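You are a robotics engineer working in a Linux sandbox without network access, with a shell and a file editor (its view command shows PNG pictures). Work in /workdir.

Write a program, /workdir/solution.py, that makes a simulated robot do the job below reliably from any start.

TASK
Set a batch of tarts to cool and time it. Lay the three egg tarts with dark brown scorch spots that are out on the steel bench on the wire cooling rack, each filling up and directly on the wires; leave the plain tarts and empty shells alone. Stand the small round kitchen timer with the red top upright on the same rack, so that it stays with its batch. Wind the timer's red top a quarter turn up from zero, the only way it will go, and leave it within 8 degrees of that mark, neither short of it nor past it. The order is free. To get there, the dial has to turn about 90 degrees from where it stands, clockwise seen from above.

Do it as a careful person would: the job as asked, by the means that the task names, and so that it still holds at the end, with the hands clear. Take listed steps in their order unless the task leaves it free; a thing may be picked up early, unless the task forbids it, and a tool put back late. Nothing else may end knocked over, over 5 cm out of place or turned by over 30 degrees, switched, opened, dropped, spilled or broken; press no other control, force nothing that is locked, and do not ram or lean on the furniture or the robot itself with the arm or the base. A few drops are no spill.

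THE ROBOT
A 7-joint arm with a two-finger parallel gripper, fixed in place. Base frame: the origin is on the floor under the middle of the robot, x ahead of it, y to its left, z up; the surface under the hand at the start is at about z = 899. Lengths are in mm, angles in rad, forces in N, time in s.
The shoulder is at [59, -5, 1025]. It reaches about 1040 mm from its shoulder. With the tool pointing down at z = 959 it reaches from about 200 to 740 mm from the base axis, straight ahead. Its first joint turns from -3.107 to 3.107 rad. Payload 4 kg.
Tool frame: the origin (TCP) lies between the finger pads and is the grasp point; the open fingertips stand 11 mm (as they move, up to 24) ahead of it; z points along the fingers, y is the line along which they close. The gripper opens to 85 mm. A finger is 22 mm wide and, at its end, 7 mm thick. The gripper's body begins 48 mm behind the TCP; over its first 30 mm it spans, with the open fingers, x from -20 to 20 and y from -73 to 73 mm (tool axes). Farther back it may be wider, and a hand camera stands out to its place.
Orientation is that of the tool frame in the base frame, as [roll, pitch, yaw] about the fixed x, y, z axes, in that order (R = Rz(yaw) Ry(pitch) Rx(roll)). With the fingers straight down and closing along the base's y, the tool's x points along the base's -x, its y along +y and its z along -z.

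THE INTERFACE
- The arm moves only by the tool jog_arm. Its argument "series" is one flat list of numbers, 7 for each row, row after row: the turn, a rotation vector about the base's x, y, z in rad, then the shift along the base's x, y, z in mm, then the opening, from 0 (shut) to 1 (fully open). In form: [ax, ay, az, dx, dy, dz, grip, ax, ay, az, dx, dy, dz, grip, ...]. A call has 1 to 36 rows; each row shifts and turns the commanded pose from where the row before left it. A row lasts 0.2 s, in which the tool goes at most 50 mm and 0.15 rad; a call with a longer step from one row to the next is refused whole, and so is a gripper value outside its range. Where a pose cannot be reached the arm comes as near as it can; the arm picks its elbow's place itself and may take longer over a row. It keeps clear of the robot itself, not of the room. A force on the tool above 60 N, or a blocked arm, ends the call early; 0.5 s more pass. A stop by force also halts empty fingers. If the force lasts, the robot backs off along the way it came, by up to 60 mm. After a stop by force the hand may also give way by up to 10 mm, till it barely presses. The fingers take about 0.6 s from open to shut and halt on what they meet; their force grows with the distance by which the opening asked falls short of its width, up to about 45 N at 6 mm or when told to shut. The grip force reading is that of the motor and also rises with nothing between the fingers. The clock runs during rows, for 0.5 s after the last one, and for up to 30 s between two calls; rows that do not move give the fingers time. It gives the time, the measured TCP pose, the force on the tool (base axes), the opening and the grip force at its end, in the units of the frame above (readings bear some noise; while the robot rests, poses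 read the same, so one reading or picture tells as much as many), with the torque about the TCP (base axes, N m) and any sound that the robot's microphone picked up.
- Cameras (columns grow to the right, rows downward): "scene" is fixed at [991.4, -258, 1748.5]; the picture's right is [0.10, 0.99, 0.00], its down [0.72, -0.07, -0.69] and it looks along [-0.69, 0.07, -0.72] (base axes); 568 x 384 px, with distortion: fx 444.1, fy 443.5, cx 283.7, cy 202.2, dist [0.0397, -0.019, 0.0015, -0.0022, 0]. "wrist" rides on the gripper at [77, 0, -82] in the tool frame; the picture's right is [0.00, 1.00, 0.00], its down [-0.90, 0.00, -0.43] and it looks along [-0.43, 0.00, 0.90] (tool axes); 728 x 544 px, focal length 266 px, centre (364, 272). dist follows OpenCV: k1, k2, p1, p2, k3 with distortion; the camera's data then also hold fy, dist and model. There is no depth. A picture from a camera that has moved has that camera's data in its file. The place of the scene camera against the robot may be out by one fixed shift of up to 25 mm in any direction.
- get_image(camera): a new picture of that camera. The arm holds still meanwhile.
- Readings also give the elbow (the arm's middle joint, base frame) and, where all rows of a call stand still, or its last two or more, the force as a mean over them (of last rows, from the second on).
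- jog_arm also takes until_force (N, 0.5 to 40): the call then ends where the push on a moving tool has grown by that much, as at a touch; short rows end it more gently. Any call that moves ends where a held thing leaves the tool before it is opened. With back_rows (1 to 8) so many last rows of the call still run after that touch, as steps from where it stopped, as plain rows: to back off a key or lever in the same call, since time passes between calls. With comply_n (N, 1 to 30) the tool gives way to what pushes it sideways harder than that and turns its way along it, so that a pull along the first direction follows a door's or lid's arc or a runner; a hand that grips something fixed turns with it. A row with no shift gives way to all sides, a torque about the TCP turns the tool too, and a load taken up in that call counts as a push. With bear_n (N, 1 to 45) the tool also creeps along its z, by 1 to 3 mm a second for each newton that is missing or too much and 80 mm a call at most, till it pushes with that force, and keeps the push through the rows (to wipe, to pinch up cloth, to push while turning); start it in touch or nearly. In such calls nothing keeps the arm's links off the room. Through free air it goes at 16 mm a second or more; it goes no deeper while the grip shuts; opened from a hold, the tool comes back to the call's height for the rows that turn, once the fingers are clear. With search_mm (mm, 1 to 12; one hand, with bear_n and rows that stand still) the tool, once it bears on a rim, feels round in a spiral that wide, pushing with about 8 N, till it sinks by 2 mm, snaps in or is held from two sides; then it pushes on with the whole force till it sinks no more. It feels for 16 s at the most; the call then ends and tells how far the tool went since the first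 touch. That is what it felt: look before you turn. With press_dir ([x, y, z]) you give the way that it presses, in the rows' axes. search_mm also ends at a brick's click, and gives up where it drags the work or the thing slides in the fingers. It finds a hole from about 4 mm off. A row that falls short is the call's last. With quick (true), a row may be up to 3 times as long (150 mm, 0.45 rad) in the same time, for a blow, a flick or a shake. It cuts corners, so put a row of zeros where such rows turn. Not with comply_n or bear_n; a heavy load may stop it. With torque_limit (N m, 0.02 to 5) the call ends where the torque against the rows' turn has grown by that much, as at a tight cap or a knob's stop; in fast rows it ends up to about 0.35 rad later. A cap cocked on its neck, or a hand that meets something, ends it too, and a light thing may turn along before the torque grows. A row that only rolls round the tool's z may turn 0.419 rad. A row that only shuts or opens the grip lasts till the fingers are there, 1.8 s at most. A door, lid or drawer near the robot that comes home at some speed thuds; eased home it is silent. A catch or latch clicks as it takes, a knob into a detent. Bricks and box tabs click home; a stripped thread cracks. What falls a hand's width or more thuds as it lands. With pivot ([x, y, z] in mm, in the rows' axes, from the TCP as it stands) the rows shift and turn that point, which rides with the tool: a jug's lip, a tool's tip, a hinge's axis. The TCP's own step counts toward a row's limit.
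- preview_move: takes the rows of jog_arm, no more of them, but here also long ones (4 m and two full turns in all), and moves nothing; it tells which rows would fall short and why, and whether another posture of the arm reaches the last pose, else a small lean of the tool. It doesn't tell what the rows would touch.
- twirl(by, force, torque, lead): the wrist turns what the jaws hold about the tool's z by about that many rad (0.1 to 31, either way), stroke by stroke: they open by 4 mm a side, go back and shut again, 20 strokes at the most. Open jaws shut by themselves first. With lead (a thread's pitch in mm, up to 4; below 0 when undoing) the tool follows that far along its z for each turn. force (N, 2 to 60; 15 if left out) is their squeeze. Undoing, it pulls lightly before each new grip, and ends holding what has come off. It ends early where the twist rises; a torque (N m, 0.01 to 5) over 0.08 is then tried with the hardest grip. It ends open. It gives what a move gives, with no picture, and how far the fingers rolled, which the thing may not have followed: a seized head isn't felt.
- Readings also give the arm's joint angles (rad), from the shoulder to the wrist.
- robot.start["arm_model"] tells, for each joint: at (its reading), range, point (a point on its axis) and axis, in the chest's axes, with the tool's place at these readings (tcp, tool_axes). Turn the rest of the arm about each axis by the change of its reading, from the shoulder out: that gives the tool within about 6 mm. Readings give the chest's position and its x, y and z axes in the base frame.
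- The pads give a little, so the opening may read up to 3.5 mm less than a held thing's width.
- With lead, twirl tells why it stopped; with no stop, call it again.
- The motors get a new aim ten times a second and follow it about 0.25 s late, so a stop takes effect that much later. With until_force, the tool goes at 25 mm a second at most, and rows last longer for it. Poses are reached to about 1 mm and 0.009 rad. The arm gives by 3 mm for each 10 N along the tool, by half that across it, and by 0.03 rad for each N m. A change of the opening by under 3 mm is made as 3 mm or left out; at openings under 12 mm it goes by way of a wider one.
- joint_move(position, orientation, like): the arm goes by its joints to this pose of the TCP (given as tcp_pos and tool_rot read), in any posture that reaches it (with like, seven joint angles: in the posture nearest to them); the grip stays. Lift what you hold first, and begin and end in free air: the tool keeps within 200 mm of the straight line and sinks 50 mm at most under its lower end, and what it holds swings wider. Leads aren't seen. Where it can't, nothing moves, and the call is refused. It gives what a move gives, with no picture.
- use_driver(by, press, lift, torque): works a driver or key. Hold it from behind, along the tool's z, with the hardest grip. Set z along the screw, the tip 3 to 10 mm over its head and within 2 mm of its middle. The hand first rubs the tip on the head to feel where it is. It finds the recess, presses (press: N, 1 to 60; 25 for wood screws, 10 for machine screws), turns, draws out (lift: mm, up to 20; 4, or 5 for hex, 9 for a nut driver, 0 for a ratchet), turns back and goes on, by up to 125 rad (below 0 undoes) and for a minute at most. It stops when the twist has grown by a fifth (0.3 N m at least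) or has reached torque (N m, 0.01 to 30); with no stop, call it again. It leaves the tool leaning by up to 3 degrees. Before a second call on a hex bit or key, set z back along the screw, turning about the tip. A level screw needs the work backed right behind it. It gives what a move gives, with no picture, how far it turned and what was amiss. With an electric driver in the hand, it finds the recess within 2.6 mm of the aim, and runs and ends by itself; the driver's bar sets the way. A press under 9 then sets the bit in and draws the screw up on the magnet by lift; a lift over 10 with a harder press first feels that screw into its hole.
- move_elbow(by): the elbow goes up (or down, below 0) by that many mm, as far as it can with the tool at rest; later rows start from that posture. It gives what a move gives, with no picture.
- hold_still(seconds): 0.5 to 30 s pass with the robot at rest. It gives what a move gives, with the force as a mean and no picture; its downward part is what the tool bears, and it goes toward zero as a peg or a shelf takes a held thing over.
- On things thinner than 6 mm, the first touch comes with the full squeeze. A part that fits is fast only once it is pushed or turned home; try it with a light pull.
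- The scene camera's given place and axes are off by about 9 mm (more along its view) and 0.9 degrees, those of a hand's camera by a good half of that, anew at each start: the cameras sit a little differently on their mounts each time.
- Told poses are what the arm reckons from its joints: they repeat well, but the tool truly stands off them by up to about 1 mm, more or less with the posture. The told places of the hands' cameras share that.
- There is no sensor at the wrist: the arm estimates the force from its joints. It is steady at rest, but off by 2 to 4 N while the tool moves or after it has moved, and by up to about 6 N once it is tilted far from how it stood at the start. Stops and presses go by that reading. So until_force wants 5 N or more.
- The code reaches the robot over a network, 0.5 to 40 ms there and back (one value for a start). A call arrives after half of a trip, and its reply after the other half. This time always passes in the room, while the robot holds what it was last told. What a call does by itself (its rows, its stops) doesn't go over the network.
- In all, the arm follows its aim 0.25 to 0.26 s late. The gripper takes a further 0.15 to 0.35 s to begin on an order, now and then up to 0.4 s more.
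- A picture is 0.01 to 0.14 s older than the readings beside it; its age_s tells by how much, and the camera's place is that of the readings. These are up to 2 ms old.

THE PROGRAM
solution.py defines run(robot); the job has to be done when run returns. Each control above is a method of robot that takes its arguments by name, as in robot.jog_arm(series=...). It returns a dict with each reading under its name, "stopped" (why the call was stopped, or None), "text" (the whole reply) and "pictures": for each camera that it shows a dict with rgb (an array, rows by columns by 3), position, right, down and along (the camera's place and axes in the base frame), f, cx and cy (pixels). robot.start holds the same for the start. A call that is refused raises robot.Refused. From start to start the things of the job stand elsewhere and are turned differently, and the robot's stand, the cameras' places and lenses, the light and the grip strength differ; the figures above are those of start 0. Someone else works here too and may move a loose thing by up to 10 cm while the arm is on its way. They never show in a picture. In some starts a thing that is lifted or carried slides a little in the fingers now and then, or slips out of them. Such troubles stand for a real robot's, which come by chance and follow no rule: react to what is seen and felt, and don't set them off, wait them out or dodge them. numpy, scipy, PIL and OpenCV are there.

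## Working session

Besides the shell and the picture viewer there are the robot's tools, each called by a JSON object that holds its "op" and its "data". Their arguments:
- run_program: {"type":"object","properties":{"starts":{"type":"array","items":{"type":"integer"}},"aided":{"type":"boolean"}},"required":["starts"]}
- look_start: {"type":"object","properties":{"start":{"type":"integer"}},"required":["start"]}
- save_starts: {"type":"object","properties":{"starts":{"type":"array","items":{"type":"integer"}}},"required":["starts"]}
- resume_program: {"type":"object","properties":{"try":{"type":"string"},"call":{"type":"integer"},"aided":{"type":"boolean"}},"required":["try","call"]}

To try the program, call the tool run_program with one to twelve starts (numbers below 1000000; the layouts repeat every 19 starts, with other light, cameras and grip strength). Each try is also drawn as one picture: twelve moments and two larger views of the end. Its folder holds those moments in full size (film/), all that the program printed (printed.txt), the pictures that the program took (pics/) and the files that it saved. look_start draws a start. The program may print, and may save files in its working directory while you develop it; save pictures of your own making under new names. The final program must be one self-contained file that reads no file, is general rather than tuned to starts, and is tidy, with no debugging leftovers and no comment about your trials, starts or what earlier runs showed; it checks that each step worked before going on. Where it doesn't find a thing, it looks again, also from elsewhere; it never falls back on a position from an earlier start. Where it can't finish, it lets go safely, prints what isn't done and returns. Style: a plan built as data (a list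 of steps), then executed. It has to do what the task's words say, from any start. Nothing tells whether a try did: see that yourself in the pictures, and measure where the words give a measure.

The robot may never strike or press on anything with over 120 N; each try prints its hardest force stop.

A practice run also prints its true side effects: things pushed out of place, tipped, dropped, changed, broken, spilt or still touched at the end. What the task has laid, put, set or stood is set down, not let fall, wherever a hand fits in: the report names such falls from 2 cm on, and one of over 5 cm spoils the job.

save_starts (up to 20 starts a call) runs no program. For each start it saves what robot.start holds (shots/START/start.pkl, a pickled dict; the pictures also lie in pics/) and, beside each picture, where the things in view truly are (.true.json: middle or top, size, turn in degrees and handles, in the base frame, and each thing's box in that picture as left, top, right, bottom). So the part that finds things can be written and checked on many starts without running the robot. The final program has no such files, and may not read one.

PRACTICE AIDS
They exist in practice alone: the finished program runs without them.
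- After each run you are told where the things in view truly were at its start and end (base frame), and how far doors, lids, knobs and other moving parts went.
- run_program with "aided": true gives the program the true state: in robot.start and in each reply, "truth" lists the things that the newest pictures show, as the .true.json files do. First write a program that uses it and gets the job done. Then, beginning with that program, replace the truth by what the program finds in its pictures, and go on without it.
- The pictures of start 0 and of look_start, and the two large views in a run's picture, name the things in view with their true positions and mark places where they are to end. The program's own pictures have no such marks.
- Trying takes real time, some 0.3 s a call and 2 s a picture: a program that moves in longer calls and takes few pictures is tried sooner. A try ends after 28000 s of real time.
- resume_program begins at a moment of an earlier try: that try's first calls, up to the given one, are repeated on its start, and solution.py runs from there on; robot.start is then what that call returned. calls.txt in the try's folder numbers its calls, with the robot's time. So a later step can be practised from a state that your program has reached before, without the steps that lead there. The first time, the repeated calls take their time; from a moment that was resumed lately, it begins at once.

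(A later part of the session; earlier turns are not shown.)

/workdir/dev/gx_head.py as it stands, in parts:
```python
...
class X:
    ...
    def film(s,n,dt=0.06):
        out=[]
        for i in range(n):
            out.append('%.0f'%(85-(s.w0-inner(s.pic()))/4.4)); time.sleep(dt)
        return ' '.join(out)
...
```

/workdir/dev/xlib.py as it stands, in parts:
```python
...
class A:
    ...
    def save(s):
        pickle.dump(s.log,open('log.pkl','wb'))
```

{"op": "run_program", "data": {"starts": [352110,597820,341701,526762,514299,222556,800081,438189,778898,698814,369241,394911], "aided": false}}

```text
start 352110: the program ran to its end; ended at 230 s after 149 calls; force stops 0; side effects: none; picture: runs/053_start352110/film.png
truly, at the start (base frame, mm): portuguese egg tart middle [32.0, -584.0, 921.0], turned 81.0 degrees; cooling rack top [316.0, -412.0, 924.0], turned -133.0 degrees; portuguese egg tart middle [1.0, -720.0, 921.0], turned -128.0 degrees; portuguese egg tart middle [595.0, -294.0, 921.0], turned 112.0 degrees; kitchen timer middle [756.0, -91.0, 923.0], turned 6.0 degrees; dial middle [756.0, -91.0, 953.0], turned to 0.0 degrees (shut 0.0, open 355.0); cooling rack middle [316.0, -412.0, 915.0], turned -133.0 degrees
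truly, at the end (base frame, mm): portuguese egg tart middle [280.0, -542.0, 939.0], turned 56.0 degrees; cooling rack top [317.0, -412.0, 924.0], turned -133.0 degrees; portuguese egg tart middle [198.0, -490.0, 939.0], turned -159.0 degrees; portuguese egg tart middle [384.0, -300.0, 939.0], turned 81.0 degrees; kitchen timer middle [357.0, -453.0, 941.0], turned -8.0 degrees; dial middle [357.0, -453.0, 971.0], turned to 93.5 degrees (shut 0.0, open 355.0); cooling rack middle [317.0, -412.0, 915.0], turned -133.0 degrees; pastry brush middle [481.0, -536.0, 913.0], turned -133.0 degrees; egg wash bowl middle [594.0, -584.0, 929.0], turned -133.0 degrees
truly, parts that move: dial turns from 0 (shut) to 355 (open) degrees: 0 at the start, 0 to 94.5 on the way, 93.5 at the end; mini oven temperature dial turns from 0 (shut) to 270 (open) degrees: 0 at the start, 0 to 0 on the way, 0 at the end; mini oven timer dial turns from 0 (shut) to 270 (open) degrees: 0 at the start, 0 to 0 on the way, 0 at the end; pastry tool drawer slides from 0 (shut) to 350 (open) mm: 0 at the start, 0 to 0 on the way, 0 at the end; stationery drawer slides from 0 (shut) to 350 (open) mm: 0 at the start, 0 to 0 on the way, 0 at the end; four-tart box lid turns from 0 (shut) to 115 (open) degrees: 86.8 at the start, 86.8 to 86.8 on the way, 86.8 at the end; mini oven door turns from 0 (shut) to 88 (open) degrees: -0 at the start, -0 to -0 on the way, -0 at the end; kitchen scale tare button slides from 0 (shut) to 2 (open) mm: -0 at the start, -0 to -0 on the way, -0 at the end
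find the rack, the tarts and the timer: done
put a tart on the rack: done
put a tart on the rack: the tart has moved
put a tart on the rack: done
put a tart on the rack: done
put a timer on the rack: done
wind the timer: done
check the rack with the hand clear: done
Done; the dial reads 94 degrees.

start 597820: the program ran to its end; ended at 207 s after 138 calls; force stops 0; side effects: none; picture: runs/053_start597820/film.png
truly, at the start (base frame, mm): portuguese egg tart middle [395.0, -588.0, 922.0], turned -134.0 degrees; cooling rack top [465.0, -103.0, 924.0], turned -98.0 degrees; portuguese egg tart middle [449.0, -381.0, 922.0], turned -65.0 degrees; portuguese egg tart middle [443.0, 313.0, 922.0], turned 73.0 degrees; kitchen timer middle [621.0, 201.0, 923.0], turned -24.0 degrees; dial middle [621.0, 201.0, 954.0], turned to 0.0 degrees (shut 0.0, open 355.0); cooling rack middle [465.0, -103.0, 915.0], turned -98.0 degrees; fork-crimped curry puff middle [779.0, 133.0, 939.0], turned -93.0 degrees; pastry tool drawer middle [543.0, 259.0, 764.0], slid to 0.0 (shut 0.0, open 350.0); pastry brush middle [691.0, -101.0, 913.0], turned -93.0 degrees; floured pastry board middle [779.0, 132.0, 917.0], turned -93.0 degrees
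truly, at the end (base frame, mm): portuguese egg tart middle [408.0, -235.0, 940.0], turned -149.0 degrees; cooling rack top [465.0, -103.0, 924.0], turned -98.0 degrees; portuguese egg tart middle [506.0, -232.0, 940.0], turned -88.0 degrees; portuguese egg tart middle [537.0, 3.0, 940.0], turned 64.0 degrees; kitchen timer middle [520.0, -113.0, 941.0], turned -54.0 degrees; dial middle [520.0, -113.0, 972.0], turned to 88.8 degrees (shut 0.0, open 355.0); cooling rack middle [465.0, -103.0, 915.0], turned -98.0 degrees; pastry brush middle [691.0, -101.0, 913.0], turned -93.0 degrees; kitchen scale tare button middle [739.0, -292.0, 925.0], slid to -0.0 (shut 0.0, open 2.0); egg wash bowl middle [808.0, -65.0, 929.0], turned -93.0 degrees
truly, parts that move: dial turns from 0 (shut) to 355 (open) degrees: 0 at the start, 0 to 90.2 on the way, 88.8 at the end; pastry tool drawer slides from 0 (shut) to 350 (open) mm: 0 at the start, 0 to 0 on the way, 0 at the end; mini oven timer dial turns from 0 (shut) to 270 (open) degrees: 0 at the start, 0 to 0 on the way, 0 at the end; kitchen scale tare button slides from 0 (shut) to 2 (open) mm: -0 at the start, -0 to -0 on the way, -0 at the end; stationery drawer slides from 0 (shut) to 350 (open) mm: 0 at the start, 0 to 0 on the way, 0 at the end
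find the rack, the tarts and the timer: done
put a tart on the rack: the tart has moved
put a tart on the rack: done
put a timer on the rack: done
put a tart on the rack: done
put a tart on the rack: done
wind the timer: done
check the rack with the hand clear: done
Done; the dial reads 89 degrees.

start 341701: the program ran to its end; ended at 186 s after 129 calls; force stops 0; side effects: none; picture: runs/053_start341701/film.png
truly, at the start (base frame, mm): portuguese egg tart middle [420.0, -319.0, 911.0], turned -13.0 degrees; cooling rack top [427.0, 28.0, 914.0], turned -108.0 degrees; portuguese egg tart middle [305.0, -410.0, 911.0], turned -73.0 degrees; portuguese egg tart middle [522.0, 412.0, 911.0], turned -146.0 degrees; kitchen timer middle [413.0, 412.0, 913.0], turned 99.0 degrees; dial middle [413.0, 412.0, 944.0], turned to 0.0 degrees (shut 0.0, open 355.0); cooling rack middle [427.0, 28.0, 905.0], turned -108.0 degrees
truly, at the end (base frame, mm): portuguese egg tart middle [447.0, -100.0, 929.0], turned -22.0 degrees; cooling rack top [428.0, 28.0, 914.0], turned -108.0 degrees; portuguese egg tart middle [349.0, -88.0, 929.0], turned -83.0 degrees; portuguese egg tart middle [517.0, 125.0, 929.0], turned -113.0 degrees; kitchen timer middle [480.0, 13.0, 931.0], turned 107.0 degrees; dial middle [480.0, 13.0, 962.0], turned to 92.2 degrees (shut 0.0, open 355.0); cooling rack middle [428.0, 28.0, 905.0], turned -108.0 degrees; pastry brush middle [700.0, -27.0, 903.0], turned -97.0 degrees
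truly, parts that move: dial turns from 0 (shut) to 355 (open) degrees: 0 at the start, 0 to 93.2 on the way, 92.2 at the end; mini oven timer dial turns from 0 (shut) to 270 (open) degrees: 0 at the start, 0 to 0 on the way, 0 at the end; kitchen scale tare button slides from 0 (shut) to 2 (open) mm: -0 at the start, -0 to -0 on the way, -0 at the end; stationery drawer slides from 0 (shut) to 350 (open) mm: 0 at the start, 0 to 0 on the way, 0 at the end
find the rack, the tarts and the timer: done
put a tart on the rack: done
put a timer on the rack: done
put a tart on the rack: done
put a tart on the rack: done
wind the timer: done
check the rack with the hand clear: done
Done; the dial reads 92 degrees.

start 526762: the program ran to its end; ended at 198 s after 124 calls; force stops 0; side effects: none; picture: runs/053_start526762/film.png
truly, at the start (base frame, mm): portuguese egg tart middle [12.0, -656.0, 919.0], turned -165.0 degrees; cooling rack top [267.0, -338.0, 922.0], turned -137.0 degrees; portuguese egg tart middle [163.0, -799.0, 919.0], turned 130.0 degrees; portuguese egg tart middle [562.0, 1.0, 919.0], turned 13.0 degrees; kitchen timer middle [573.0, -149.0, 921.0], turned -32.0 degrees; dial middle [573.0, -149.0, 951.0], turned to 0.0 degrees (shut 0.0, open 355.0); cooling rack middle [267.0, -338.0, 913.0], turned -137.0 degrees; pastry brush middle [424.0, -472.0, 911.0], turned -137.0 degrees; egg wash bowl middle [534.0, -527.0, 927.0], turned -137.0 degrees; fork-crimped curry puff middle [650.0, -364.0, 936.0], turned -137.0 degrees; floured pastry board middle [649.0, -365.0, 915.0], turned -137.0 degrees; kitchen scale tare button middle [328.0, -644.0, 923.0], slid to -0.0 (shut 0.0, open 2.0); kitchen scale middle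 [426.0, -669.0, 913.0], turned -137.0 degrees
truly, at the end (base frame, mm): portuguese egg tart middle [216.0, -458.0, 937.0], turned 155.0 degrees; cooling rack top [268.0, -338.0, 922.0], turned -137.0 degrees; portuguese egg tart middle [192.0, -349.0, 937.0], turned 152.0 degrees; portuguese egg tart middle [391.0, -298.0, 937.0], turned 17.0 degrees; kitchen timer middle [302.0, -376.0, 939.0], turned -45.0 degrees; dial middle [302.0, -376.0, 969.0], turned to 90.1 degrees (shut 0.0, open 355.0); cooling rack middle [268.0, -338.0, 913.0], turned -137.0 degrees; pastry brush middle [424.0, -472.0, 911.0], turned -137.0 degrees; kitchen scale tare button middle [328.0, -644.0, 923.0], slid to -0.0 (shut 0.0, open 2.0); egg wash bowl middle [534.0, -527.0, 927.0], turned -137.0 degrees
truly, parts that move: dial turns from 0 (shut) to 355 (open) degrees: 0 at the start, 0 to 91.2 on the way, 90.1 at the end; kitchen scale tare button slides from 0 (shut) to 2 (open) mm: -0 at the start, -0 to -0 on the way, -0 at the end; mini oven temperature dial turns from 0 (shut) to 270 (open) degrees: 0 at the start, 0 to 0 on the way, 0 at the end; mini oven timer dial turns from 0 (shut) to 270 (open) degrees: 0 at the start, 0 to 0 on the way, 0 at the end; mini oven door turns from 0 (shut) to 88 (open) degrees: -0 at the start, -0 to -0 on the way, -0 at the end; four-tart box lid turns from 0 (shut) to 115 (open) degrees: 98 at the start, 98 to 98 on the way, 98 at the end
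find the rack, the tarts and the timer: done
put a timer on the rack: done
put a tart on the rack: done
put a tart on the rack: done
put a tart on the rack: done
wind the timer: done
check the rack with the hand clear: done
Done; the dial reads 90 degrees.

start 514299: the program ran to its end; ended at 204 s after 124 calls; force stops 0; side effects: none; picture: runs/053_start514299/film.png
truly, at the start (base frame, mm): portuguese egg tart middle [224.0, -648.0, 911.0], turned -70.0 degrees; cooling rack top [372.0, -365.0, 914.0], turned -129.0 degrees; portuguese egg tart middle [60.0, -703.0, 911.0], turned -73.0 degrees; portuguese egg tart middle [524.0, -86.0, 911.0], turned 58.0 degrees; kitchen timer middle [854.0, -114.0, 913.0], turned -172.0 degrees; dial middle [854.0, -114.0, 943.0], turned to 0.0 degrees (shut 0.0, open 355.0); cooling rack middle [372.0, -365.0, 905.0], turned -129.0 degrees; pastry brush middle [545.0, -477.0, 903.0], turned -129.0 degrees; fork-crimped curry puff middle [755.0, -340.0, 928.0], turned -129.0 degrees; egg wash bowl middle [661.0, -517.0, 919.0], turned -129.0 degrees; floured pastry board middle [754.0, -341.0, 907.0], turned -129.0 degrees
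truly, at the end (base frame, mm): portuguese egg tart middle [345.0, -488.0, 929.0], turned -92.0 degrees; cooling rack top [372.0, -365.0, 914.0], turned -129.0 degrees; portuguese egg tart middle [260.0, -442.0, 929.0], turned -85.0 degrees; portuguese egg tart middle [428.0, -231.0, 929.0], turned 66.0 degrees; kitchen timer middle [416.0, -394.0, 931.0], turned 164.0 degrees; dial middle [416.0, -394.0, 961.0], turned to 93.0 degrees (shut 0.0, open 355.0); cooling rack middle [372.0, -365.0, 905.0], turned -129.0 degrees; pastry brush middle [545.0, -477.0, 903.0], turned -129.0 degrees; kitchen scale tare button middle [473.0, -660.0, 915.0], slid to -0.0 (shut 0.0, open 2.0); egg wash bowl middle [661.0, -517.0, 919.0], turned -129.0 degrees
truly, parts that move: dial turns from 0 (shut) to 355 (open) degrees: 0 at the start, 0 to 94.6 on the way, 93 at the end; kitchen scale tare button slides from 0 (shut) to 2 (open) mm: -0 at the start, -0 to -0 on the way, -0 at the end; mini oven door turns from 0 (shut) to 88 (open) degrees: -0 at the start, -0 to -0 on the way, -0 at the end; mini oven temperature dial turns from 0 (shut) to 270 (open) degrees: 0 at the start, 0 to 0 on the way, 0 at the end; mini oven timer dial turns from 0 (shut) to 270 (open) degrees: 0 at the start, 0 to 0 on the way, 0 at the end
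find the rack, the tarts and the timer: done
put a tart on the rack: done
put a tart on the rack: done
put a tart on the rack: done
put a timer on the rack: done
wind the timer: done
check the rack with the hand clear: done
Done; the dial reads 94 degrees.

start 222556: the program ran to its end; ended at 203 s after 124 calls; force stops 0; side effects: none; picture: runs/053_start222556/film.png
truly, at the start (base frame, mm): portuguese egg tart middle [10.0, -538.0, 908.0], turned -116.0 degrees; cooling rack top [280.0, -281.0, 911.0], turned -129.0 degrees; portuguese egg tart middle [67.0, -633.0, 908.0], turned 61.0 degrees; portuguese egg tart middle [545.0, 59.0, 908.0], turned 31.0 degrees; kitchen timer middle [566.0, -137.0, 910.0], turned -121.0 degrees; dial middle [566.0, -137.0, 941.0], turned to 0.0 degrees (shut 0.0, open 355.0); cooling rack middle [280.0, -281.0, 902.0], turned -129.0 degrees; mini oven temperature dial middle [797.0, -83.0, 1086.0], turned to 0.0 degrees (shut 0.0, open 270.0); fork-crimped curry puff middle [662.0, -253.0, 926.0], turned -129.0 degrees; floured pastry board middle [661.0, -253.0, 904.0], turned -129.0 degrees; mini oven timer dial middle [797.0, -83.0, 987.0], turned to 0.0 degrees (shut 0.0, open 270.0); pastry tool drawer middle [552.0, -70.0, 751.0], slid to 0.0 (shut 0.0, open 350.0); pastry brush middle [454.0, -392.0, 900.0], turned -129.0 degrees
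truly, at the end (base frame, mm): portuguese egg tart middle [251.0, -408.0, 926.0], turned -144.0 degrees; cooling rack top [280.0, -281.0, 911.0], turned -129.0 degrees; portuguese egg tart middle [166.0, -364.0, 926.0], turned 27.0 degrees; portuguese egg tart middle [397.0, -222.0, 926.0], turned 36.0 degrees; kitchen timer middle [323.0, -314.0, 928.0], turned -178.0 degrees; dial middle [323.0, -314.0, 959.0], turned to 91.0 degrees (shut 0.0, open 355.0); cooling rack middle [280.0, -281.0, 902.0], turned -129.0 degrees; pastry brush middle [454.0, -392.0, 900.0], turned -129.0 degrees; kitchen scale tare button middle [383.0, -575.0, 912.0], slid to -0.0 (shut 0.0, open 2.0); egg wash bowl middle [570.0, -431.0, 916.0], turned -129.0 degrees
truly, parts that move: dial turns from 0 (shut) to 355 (open) degrees: 0 at the start, 0 to 93 on the way, 91 at the end; mini oven temperature dial turns from 0 (shut) to 270 (open) degrees: 0 at the start, 0 to 0 on the way, 0 at the end; mini oven timer dial turns from 0 (shut) to 270 (open) degrees: 0 at the start, 0 to 0 on the way, 0 at the end; pastry tool drawer slides from 0 (shut) to 350 (open) mm: 0 at the start, 0 to 0 on the way, 0 at the end; kitchen scale tare button slides from 0 (shut) to 2 (open) mm: -0 at the start, -0 to -0 on the way, -0 at the end
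find the rack, the tarts and the timer: done
put a timer on the rack: done
put a tart on the rack: done
put a tart on the rack: done
put a tart on the rack: done
wind the timer: done
check the rack with the hand clear: done
Done; the dial reads 92 degrees.

start 800081: the program ran to its end; ended at 200 s after 125 calls; force stops 0; side effects: none; picture: runs/053_start800081/film.png
truly, at the start (base frame, mm): portuguese egg tart middle [284.0, -314.0, 921.0], turned -160.0 degrees; cooling rack top [376.0, -49.0, 924.0], turned -99.0 degrees; portuguese egg tart middle [360.0, -497.0, 921.0], turned -36.0 degrees; portuguese egg tart middle [573.0, 207.0, 921.0], turned -143.0 degrees; kitchen timer middle [522.0, 356.0, 923.0], turned 163.0 degrees; dial middle [522.0, 356.0, 953.0], turned to 0.0 degrees (shut 0.0, open 355.0); cooling rack middle [376.0, -49.0, 915.0], turned -99.0 degrees; tongs middle [583.0, -357.0, 921.0], turned -97.0 degrees; pastry brush middle [648.0, -24.0, 913.0], turned -97.0 degrees; kitchen scale tare button middle [684.0, -218.0, 925.0], slid to -0.0 (shut 0.0, open 2.0); stationery drawer middle [451.0, -262.0, 763.0], slid to 0.0 (shut 0.0, open 350.0); kitchen scale middle [776.0, -173.0, 915.0], turned -97.0 degrees; egg wash bowl middle [768.0, 4.0, 929.0], turned -97.0 degrees
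truly, at the end (base frame, mm): portuguese egg tart middle [409.0, -176.0, 939.0], turned -178.0 degrees; cooling rack top [377.0, -49.0, 924.0], turned -99.0 degrees; portuguese egg tart middle [320.0, -105.0, 939.0], turned -51.0 degrees; portuguese egg tart middle [358.0, 89.0, 939.0], turned -178.0 degrees; kitchen timer middle [427.0, -58.0, 941.0], turned 131.0 degrees; dial middle [427.0, -58.0, 971.0], turned to 92.3 degrees (shut 0.0, open 355.0); cooling rack middle [377.0, -49.0, 915.0], turned -99.0 degrees; pastry brush middle [648.0, -24.0, 913.0], turned -97.0 degrees; kitchen scale tare button middle [684.0, -218.0, 925.0], slid to -0.0 (shut 0.0, open 2.0)
truly, parts that move: dial turns from 0 (shut) to 355 (open) degrees: 0 at the start, 0 to 93.4 on the way, 92.3 at the end; kitchen scale tare button slides from 0 (shut) to 2 (open) mm: -0 at the start, -0 to -0 on the way, -0 at the end; stationery drawer slides from 0 (shut) to 350 (open) mm: 0 at the start, 0 to 0 on the way, 0 at the end; mini oven timer dial turns from 0 (shut) to 270 (open) degrees: 0 at the start, 0 to 0 on the way, 0 at the end; pastry tool drawer slides from 0 (shut) to 350 (open) mm: 0 at the start, 0 to 0 on the way, 0 at the end; mini oven door turns from 0 (shut) to 88 (open) degrees: -0 at the start, -0 to -0 on the way, -0 at the end
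find the rack, the tarts and the timer: done
put a tart on the rack: done
put a tart on the rack: done
put a timer on the rack: done
put a tart on the rack: done
wind the timer: done
check the rack with the hand clear: done
Done; the dial reads 93 degrees.

start 438189: the program ran to its end; ended at 198 s after 124 calls; force stops 0; side effects: none; picture: runs/053_start438189/film.png
truly, at the start (base frame, mm): portuguese egg tart middle [102.0, -593.0, 906.0], turned 122.0 degrees; cooling rack top [343.0, -355.0, 909.0], turned 50.0 degrees; portuguese egg tart middle [39.0, -681.0, 906.0], turned -165.0 degrees; portuguese egg tart middle [642.0, -148.0, 906.0], turned 21.0 degrees; kitchen timer middle [762.0, -47.0, 908.0], turned 136.0 degrees; dial middle [762.0, -47.0, 938.0], turned to 0.0 degrees (shut 0.0, open 355.0); cooling rack middle [343.0, -355.0, 900.0], turned 50.0 degrees
truly, at the end (base frame, mm): portuguese egg tart middle [314.0, -475.0, 924.0], turned 107.0 degrees; cooling rack top [343.0, -355.0, 909.0], turned 50.0 degrees; portuguese egg tart middle [272.0, -369.0, 924.0], turned 180.0 degrees; portuguese egg tart middle [400.0, -219.0, 924.0], turned 34.0 degrees; kitchen timer middle [389.0, -383.0, 926.0], turned 127.0 degrees; dial middle [389.0, -383.0, 956.0], turned to 87.7 degrees (shut 0.0, open 355.0); cooling rack middle [343.0, -355.0, 900.0], turned 50.0 degrees; pastry brush middle [498.0, -526.0, 898.0], turned -136.0 degrees; egg wash bowl middle [609.0, -579.0, 914.0], turned -136.0 degrees
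truly, parts that move: dial turns from 0 (shut) to 355 (open) degrees: 0 at the start, 0 to 89.5 on the way, 87.7 at the end; mini oven temperature dial turns from 0 (shut) to 270 (open) degrees: 0 at the start, 0 to 0 on the way, 0 at the end; mini oven timer dial turns from 0 (shut) to 270 (open) degrees: 0 at the start, 0 to 0 on the way, 0 at the end; stationery drawer slides from 0 (shut) to 350 (open) mm: 0 at the start, 0 to 0 on the way, 0 at the end; mini oven door turns from 0 (shut) to 88 (open) degrees: -0 at the start, -0 to -0 on the way, -0 at the end; kitchen scale tare button slides from 0 (shut) to 2 (open) mm: -0 at the start, -0 to -0 on the way, -0 at the end
find the rack, the tarts and the timer: done
put a tart on the rack: done
put a tart on the rack: done
put a tart on the rack: done
put a timer on the rack: done
wind the timer: done
check the rack with the hand clear: done
Done; the dial reads 88 degrees.

start 778898: the program ran to its end; ended at 204 s after 132 calls; force stops 0; side effects: none; picture: runs/053_start778898/film.png
truly, at the start (base frame, mm): portuguese egg tart middle [539.0, -364.0, 915.0], turned 34.0 degrees; cooling rack top [492.0, -23.0, 918.0], turned -88.0 degrees; portuguese egg tart middle [497.0, -529.0, 915.0], turned -165.0 degrees; portuguese egg tart middle [368.0, 468.0, 915.0], turned 163.0 degrees; kitchen timer middle [540.0, 535.0, 917.0], turned 135.0 degrees; dial middle [540.0, 535.0, 947.0], turned to 0.0 degrees (shut 0.0, open 355.0); cooling rack middle [492.0, -23.0, 909.0], turned -88.0 degrees
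truly, at the end (base frame, mm): portuguese egg tart middle [554.0, -142.0, 933.0], turned 18.0 degrees; cooling rack top [492.0, -23.0, 918.0], turned -88.0 degrees; portuguese egg tart middle [459.0, -161.0, 933.0], turned -172.0 degrees; portuguese egg tart middle [450.0, 110.0, 933.0], turned 177.0 degrees; kitchen timer middle [545.0, -22.0, 935.0], turned 131.0 degrees; dial middle [545.0, -22.0, 965.0], turned to 95.0 degrees (shut 0.0, open 355.0); cooling rack middle [492.0, -23.0, 909.0], turned -88.0 degrees; pastry brush middle [696.0, 6.0, 907.0], turned -88.0 degrees; kitchen scale tare button middle [761.0, -179.0, 919.0], slid to -0.0 (shut 0.0, open 2.0); egg wash bowl middle [809.0, 52.0, 923.0], turned -88.0 degrees
truly, parts that move: dial turns from 0 (shut) to 355 (open) degrees: 0 at the start, 0 to 96.1 on the way, 95 at the end; mini oven temperature dial turns from 0 (shut) to 270 (open) degrees: 0 at the start, 0 to 0 on the way, 0 at the end; kitchen scale tare button slides from 0 (shut) to 2 (open) mm: -0 at the start, -0 to -0 on the way, -0 at the end; stationery drawer slides from 0 (shut) to 350 (open) mm: 0 at the start, 0 to 0 on the way, 0 at the end; four-tart box lid turns from 0 (shut) to 115 (open) degrees: 87.7 at the start, 87.7 to 87.7 on the way, 87.7 at the end; mini oven door turns from 0 (shut) to 88 (open) degrees: -0 at the start, -0 to -0 on the way, -0 at the end; mini oven timer dial turns from 0 (shut) to 270 (open) degrees: 0 at the start, 0 to 0 on the way, 0 at the end
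find the rack, the tarts and the timer: done
put a tart on the rack: done
put a tart on the rack: done
put a tart on the rack: done
put a timer on the rack: done
wind the timer: done
check the rack with the hand clear: done
Done; the dial reads 96 degrees.

start 698814: the program ran to its end; ended at 187 s after 124 calls; force stops 0; side effects: none; picture: runs/053_start698814/film.png
truly, at the start (base frame, mm): portuguese egg tart middle [413.0, -343.0, 908.0], turned 110.0 degrees; cooling rack top [519.0, -74.0, 910.0], turned 90.0 degrees; portuguese egg tart middle [445.0, -577.0, 908.0], turned 66.0 degrees; portuguese egg tart middle [523.0, 294.0, 908.0], turned 1.0 degrees; kitchen timer middle [607.0, 247.0, 909.0], turned 1.0 degrees; dial middle [607.0, 247.0, 940.0], turned to 0.0 degrees (shut 0.0, open 355.0); cooling rack middle [519.0, -74.0, 901.0], turned 90.0 degrees
truly, at the end (base frame, mm): portuguese egg tart middle [571.0, -190.0, 926.0], turned 95.0 degrees; cooling rack top [519.0, -74.0, 910.0], turned 90.0 degrees; portuguese egg tart middle [470.0, -135.0, 926.0], turned 65.0 degrees; portuguese egg tart middle [569.0, 48.0, 926.0], turned 10.0 degrees; kitchen timer middle [567.0, -73.0, 927.0], turned -8.0 degrees; dial middle [567.0, -73.0, 958.0], turned to 89.9 degrees (shut 0.0, open 355.0); cooling rack middle [519.0, -74.0, 901.0], turned 90.0 degrees; pastry brush middle [727.0, -90.0, 899.0], turned -93.0 degrees; egg wash bowl middle [844.0, -54.0, 915.0], turned -93.0 degrees; kitchen scale tare button middle [776.0, -280.0, 911.0], slid to -0.0 (shut 0.0, open 2.0); fork-crimped curry puff middle [815.0, 145.0, 925.0], turned -93.0 degrees
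truly, parts that move: dial turns from 0 (shut) to 355 (open) degrees: 0 at the start, 0 to 90.9 on the way, 89.9 at the end; stationery drawer slides from 0 (shut) to 350 (open) mm: 0 at the start, 0 to 0 on the way, 0 at the end; kitchen scale tare button slides from 0 (shut) to 2 (open) mm: -0 at the start, -0 to -0 on the way, -0 at the end; mini oven timer dial turns from 0 (shut) to 270 (open) degrees: 0 at the start, 0 to 0 on the way, 0 at the end; mini oven door turns from 0 (shut) to 88 (open) degrees: -0 at the start, -0 to -0 on the way, -0 at the end
find the rack, the tarts and the timer: done
put a tart on the rack: done
put a timer on the rack: done
put a tart on the rack: done
put a tart on the rack: done
wind the timer: done
check the rack with the hand clear: done
Done; the dial reads 90 degrees.

start 369241: the program ran to its end; ended at 194 s after 124 calls; force stops 0; side effects: none; picture: runs/053_start369241/film.png
truly, at the start (base frame, mm): portuguese egg tart middle [404.0, -349.0, 918.0], turned -92.0 degrees; cooling rack top [405.0, -57.0, 920.0], turned -94.0 degrees; portuguese egg tart middle [355.0, -509.0, 918.0], turned 170.0 degrees; portuguese egg tart middle [351.0, 284.0, 918.0], turned 19.0 degrees; kitchen timer middle [531.0, 235.0, 920.0], turned -3.0 degrees; dial middle [531.0, 235.0, 950.0], turned to 0.0 degrees (shut 0.0, open 355.0); cooling rack middle [405.0, -57.0, 911.0], turned -94.0 degrees; pastry brush middle [611.0, -49.0, 909.0], turned -94.0 degrees; kitchen scale tare button middle [657.0, -240.0, 921.0], slid to -0.0 (shut 0.0, open 2.0); egg wash bowl middle [728.0, -14.0, 925.0], turned -94.0 degrees
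truly, at the end (base frame, mm): portuguese egg tart middle [450.0, -180.0, 936.0], turned -107.0 degrees; cooling rack top [405.0, -57.0, 920.0], turned -94.0 degrees; portuguese egg tart middle [354.0, -118.0, 936.0], turned 151.0 degrees; portuguese egg tart middle [468.0, 55.0, 936.0], turned 31.0 degrees; kitchen timer middle [460.0, -64.0, 938.0], turned -41.0 degrees; dial middle [460.0, -64.0, 968.0], turned to 91.1 degrees (shut 0.0, open 355.0); cooling rack middle [405.0, -57.0, 911.0], turned -94.0 degrees; pastry brush middle [611.0, -49.0, 909.0], turned -94.0 degrees; kitchen scale tare button middle [657.0, -240.0, 921.0], slid to -0.0 (shut 0.0, open 2.0); egg wash bowl middle [728.0, -14.0, 925.0], turned -94.0 degrees
truly, parts that move: dial turns from 0 (shut) to 355 (open) degrees: 0 at the start, 0 to 92.4 on the way, 91.1 at the end; kitchen scale tare button slides from 0 (shut) to 2 (open) mm: -0 at the start, -0 to -0 on the way, -0 at the end; mini oven timer dial turns from 0 (shut) to 270 (open) degrees: 0 at the start, 0 to 0 on the way, 0 at the end; stationery drawer slides from 0 (shut) to 350 (open) mm: 0 at the start, 0 to 0 on the way, 0 at the end
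find the rack, the tarts and the timer: done
put a tart on the rack: done
put a timer on the rack: done
put a tart on the rack: done
put a tart on the rack: done
wind the timer: done
check the rack with the hand clear: done
Done; the dial reads 91 degrees.

start 394911: the program ran to its end; ended at 204 s after 127 calls; force stops 0; side effects: none; picture: runs/053_start394911/film.png
truly, at the start (base frame, mm): portuguese egg tart middle [39.0, -636.0, 915.0], turned 155.0 degrees; cooling rack top [324.0, -361.0, 918.0], turned -134.0 degrees; portuguese egg tart middle [205.0, -614.0, 915.0], turned -170.0 degrees; portuguese egg tart middle [484.0, -40.0, 915.0], turned 140.0 degrees; kitchen timer middle [699.0, -165.0, 917.0], turned 66.0 degrees; dial middle [699.0, -165.0, 947.0], turned to 0.0 degrees (shut 0.0, open 355.0); cooling rack middle [324.0, -361.0, 909.0], turned -134.0 degrees; pastry tool drawer middle [596.0, -135.0, 757.0], slid to 0.0 (shut 0.0, open 350.0); fork-crimped curry puff middle [707.0, -369.0, 932.0], turned -134.0 degrees
truly, at the end (base frame, mm): portuguese egg tart middle [204.0, -429.0, 933.0], turned 128.0 degrees; cooling rack top [324.0, -362.0, 917.0], turned -134.0 degrees; portuguese egg tart middle [286.0, -483.0, 933.0], turned 172.0 degrees; portuguese egg tart middle [392.0, -234.0, 933.0], turned 150.0 degrees; kitchen timer middle [366.0, -398.0, 935.0], turned 43.0 degrees; dial middle [366.0, -398.0, 965.0], turned to 94.1 degrees (shut 0.0, open 355.0); cooling rack middle [324.0, -362.0, 908.0], turned -134.0 degrees; pastry brush middle [487.0, -488.0, 906.0], turned -134.0 degrees; kitchen scale tare button middle [398.0, -664.0, 919.0], slid to -0.0 (shut 0.0, open 2.0); egg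 wash bowl middle [599.0, -538.0, 923.0], turned -134.0 degrees
truly, parts that move: dial turns from 0 (shut) to 355 (open) degrees: 0 at the start, 0 to 95 on the way, 94.1 at the end; pastry tool drawer slides from 0 (shut) to 350 (open) mm: 0 at the start, 0 to 0 on the way, 0 at the end; mini oven timer dial turns from 0 (shut) to 270 (open) degrees: 0 at the start, 0 to 0 on the way, 0 at the end; kitchen scale tare button slides from 0 (shut) to 2 (open) mm: -0 at the start, -0 to -0 on the way, -0 at the end; stationery drawer slides from 0 (shut) to 350 (open) mm: 0 at the start, 0 to 0 on the way, 0 at the end; mini oven door turns from 0 (shut) to 88 (open) degrees: -0 at the start, -0 to -0 on the way, -0 at the end
find the rack, the tarts and the timer: done
put a tart on the rack: done
put a tart on the rack: done
put a tart on the rack: done
put a timer on the rack: done
wind the timer: done
check the rack with the hand clear: done
Done; the dial reads 94 degrees.
```

```bash
cd /workdir && python3 -c "
from PIL import Image, ImageDraw
import glob
fs=sorted(glob.glob('runs/053_*/film.png'))
W,H=480,300
m=Image.new('RGB',(W*4,H*3))
for i,f in enumerate(fs):
    im=Image.open(f).convert('RGB').crop((640,600,1280,1000)).resize((W,H))
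    ImageDraw.Draw(im).text((45,285),f.split('/')[1],fill=(255,255,255))
    m.paste(im,((i%4)*W,(i//4)*H))
m.save('dev/ends_053.png')
" && cmp solution.py dev/good_v6.py && echo same; grep -nE "open\(|pickle|imwrite|truth|np\.(load|save)" solution.py
```

```text
same
```

View /workdir/dev/ends_053.png

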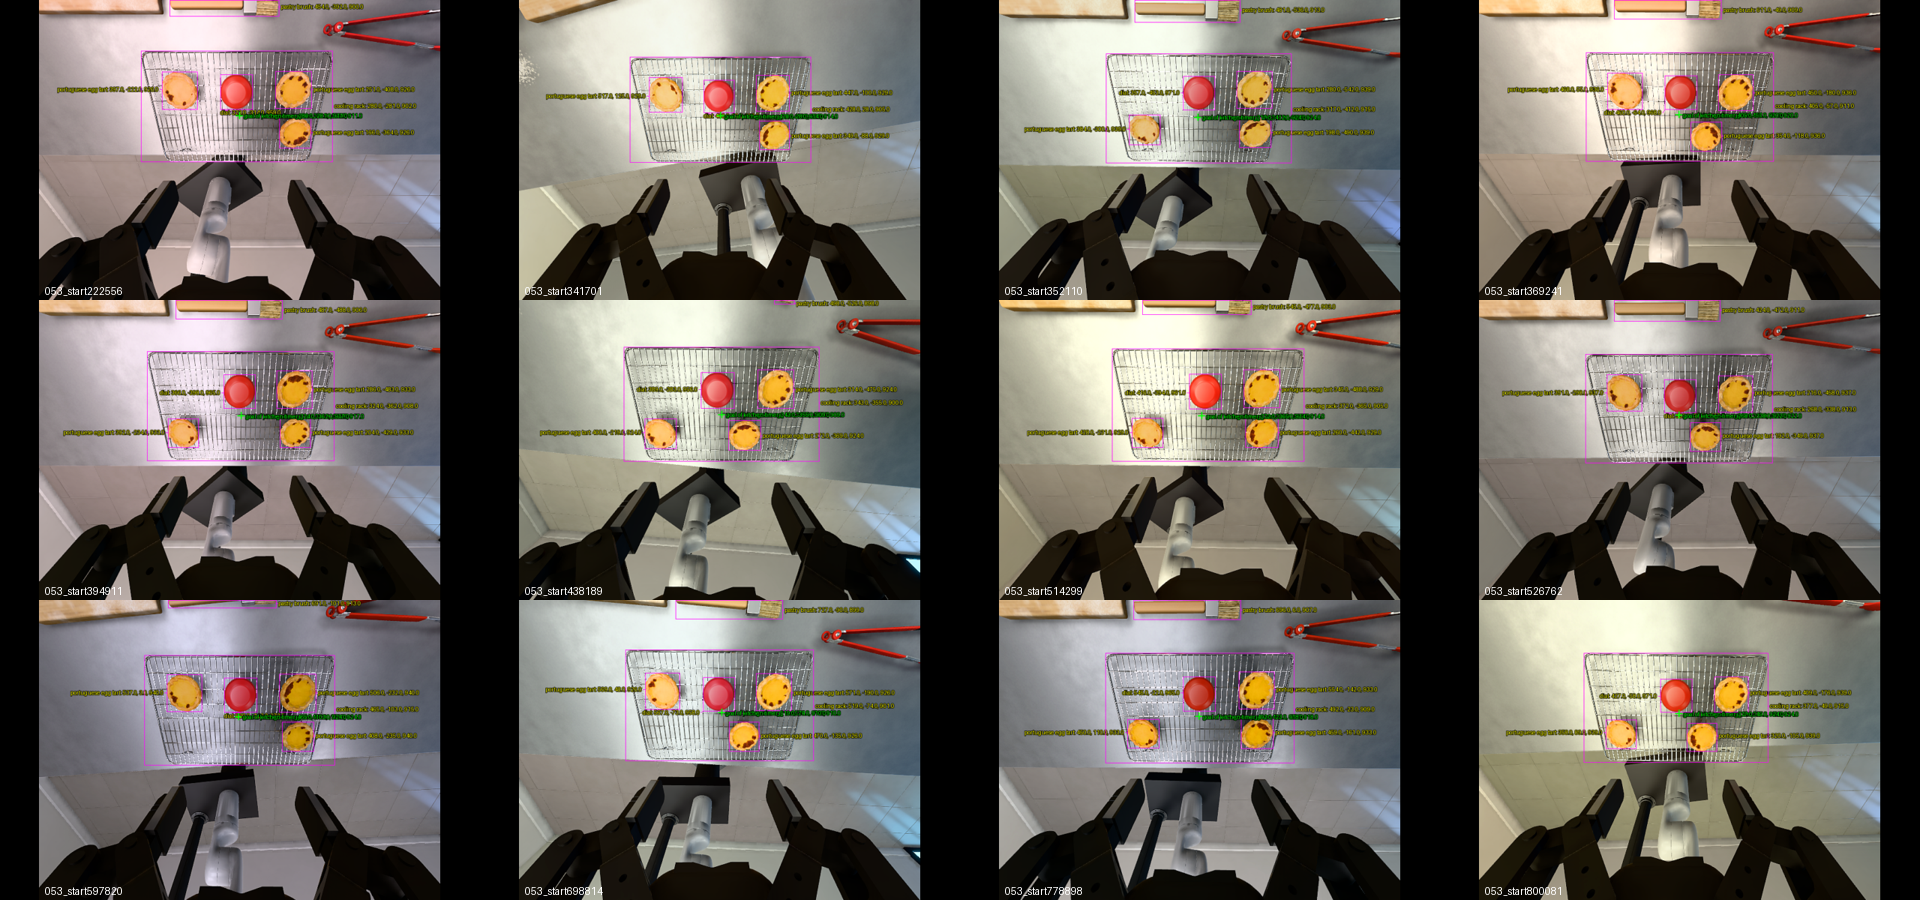

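View /workdir/runs/053_start352110/film.png

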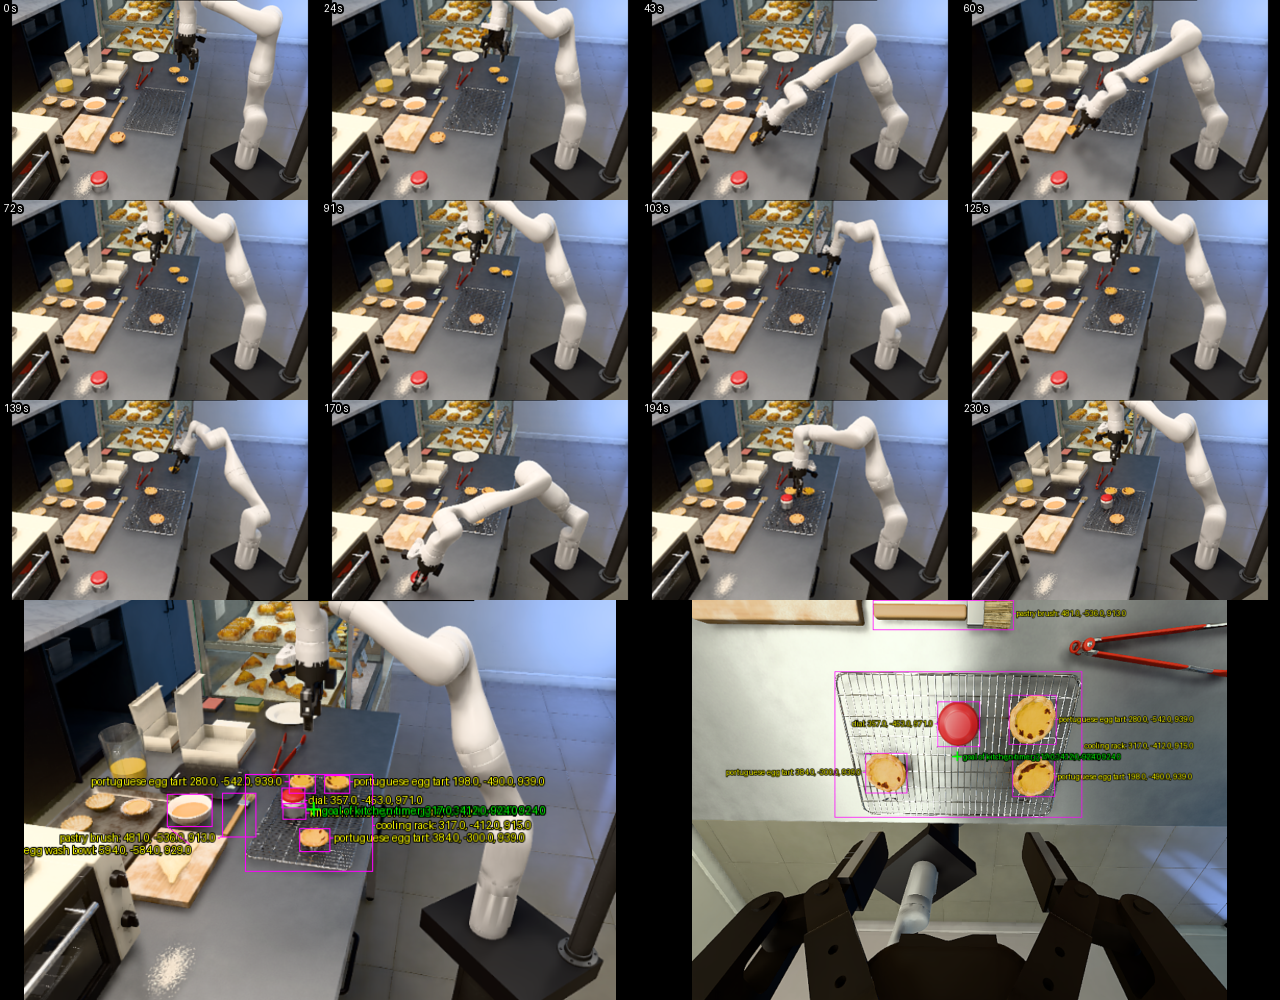

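View /workdir/runs/053_start597820/film.png

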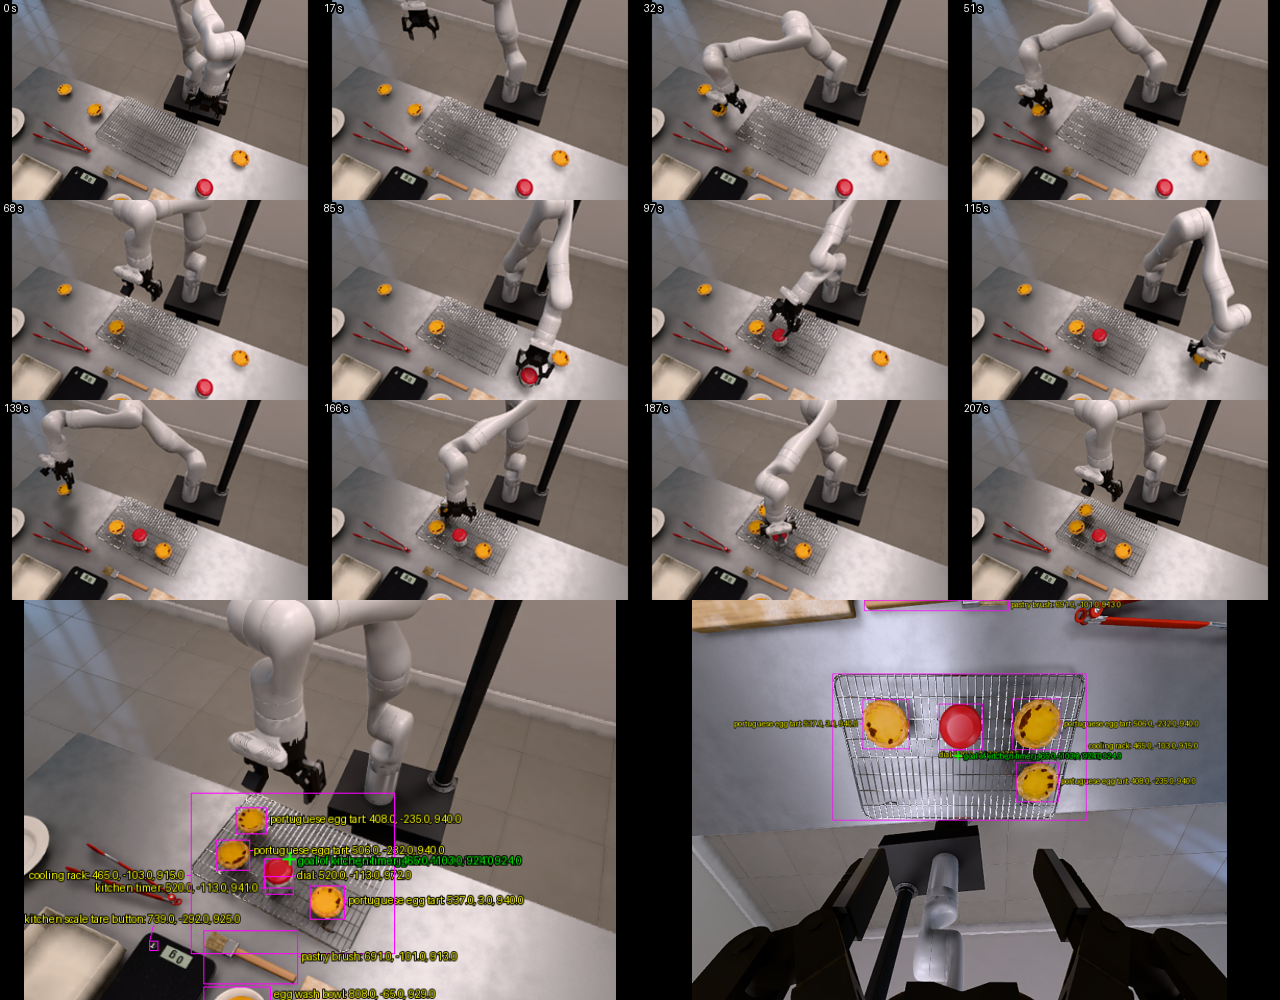

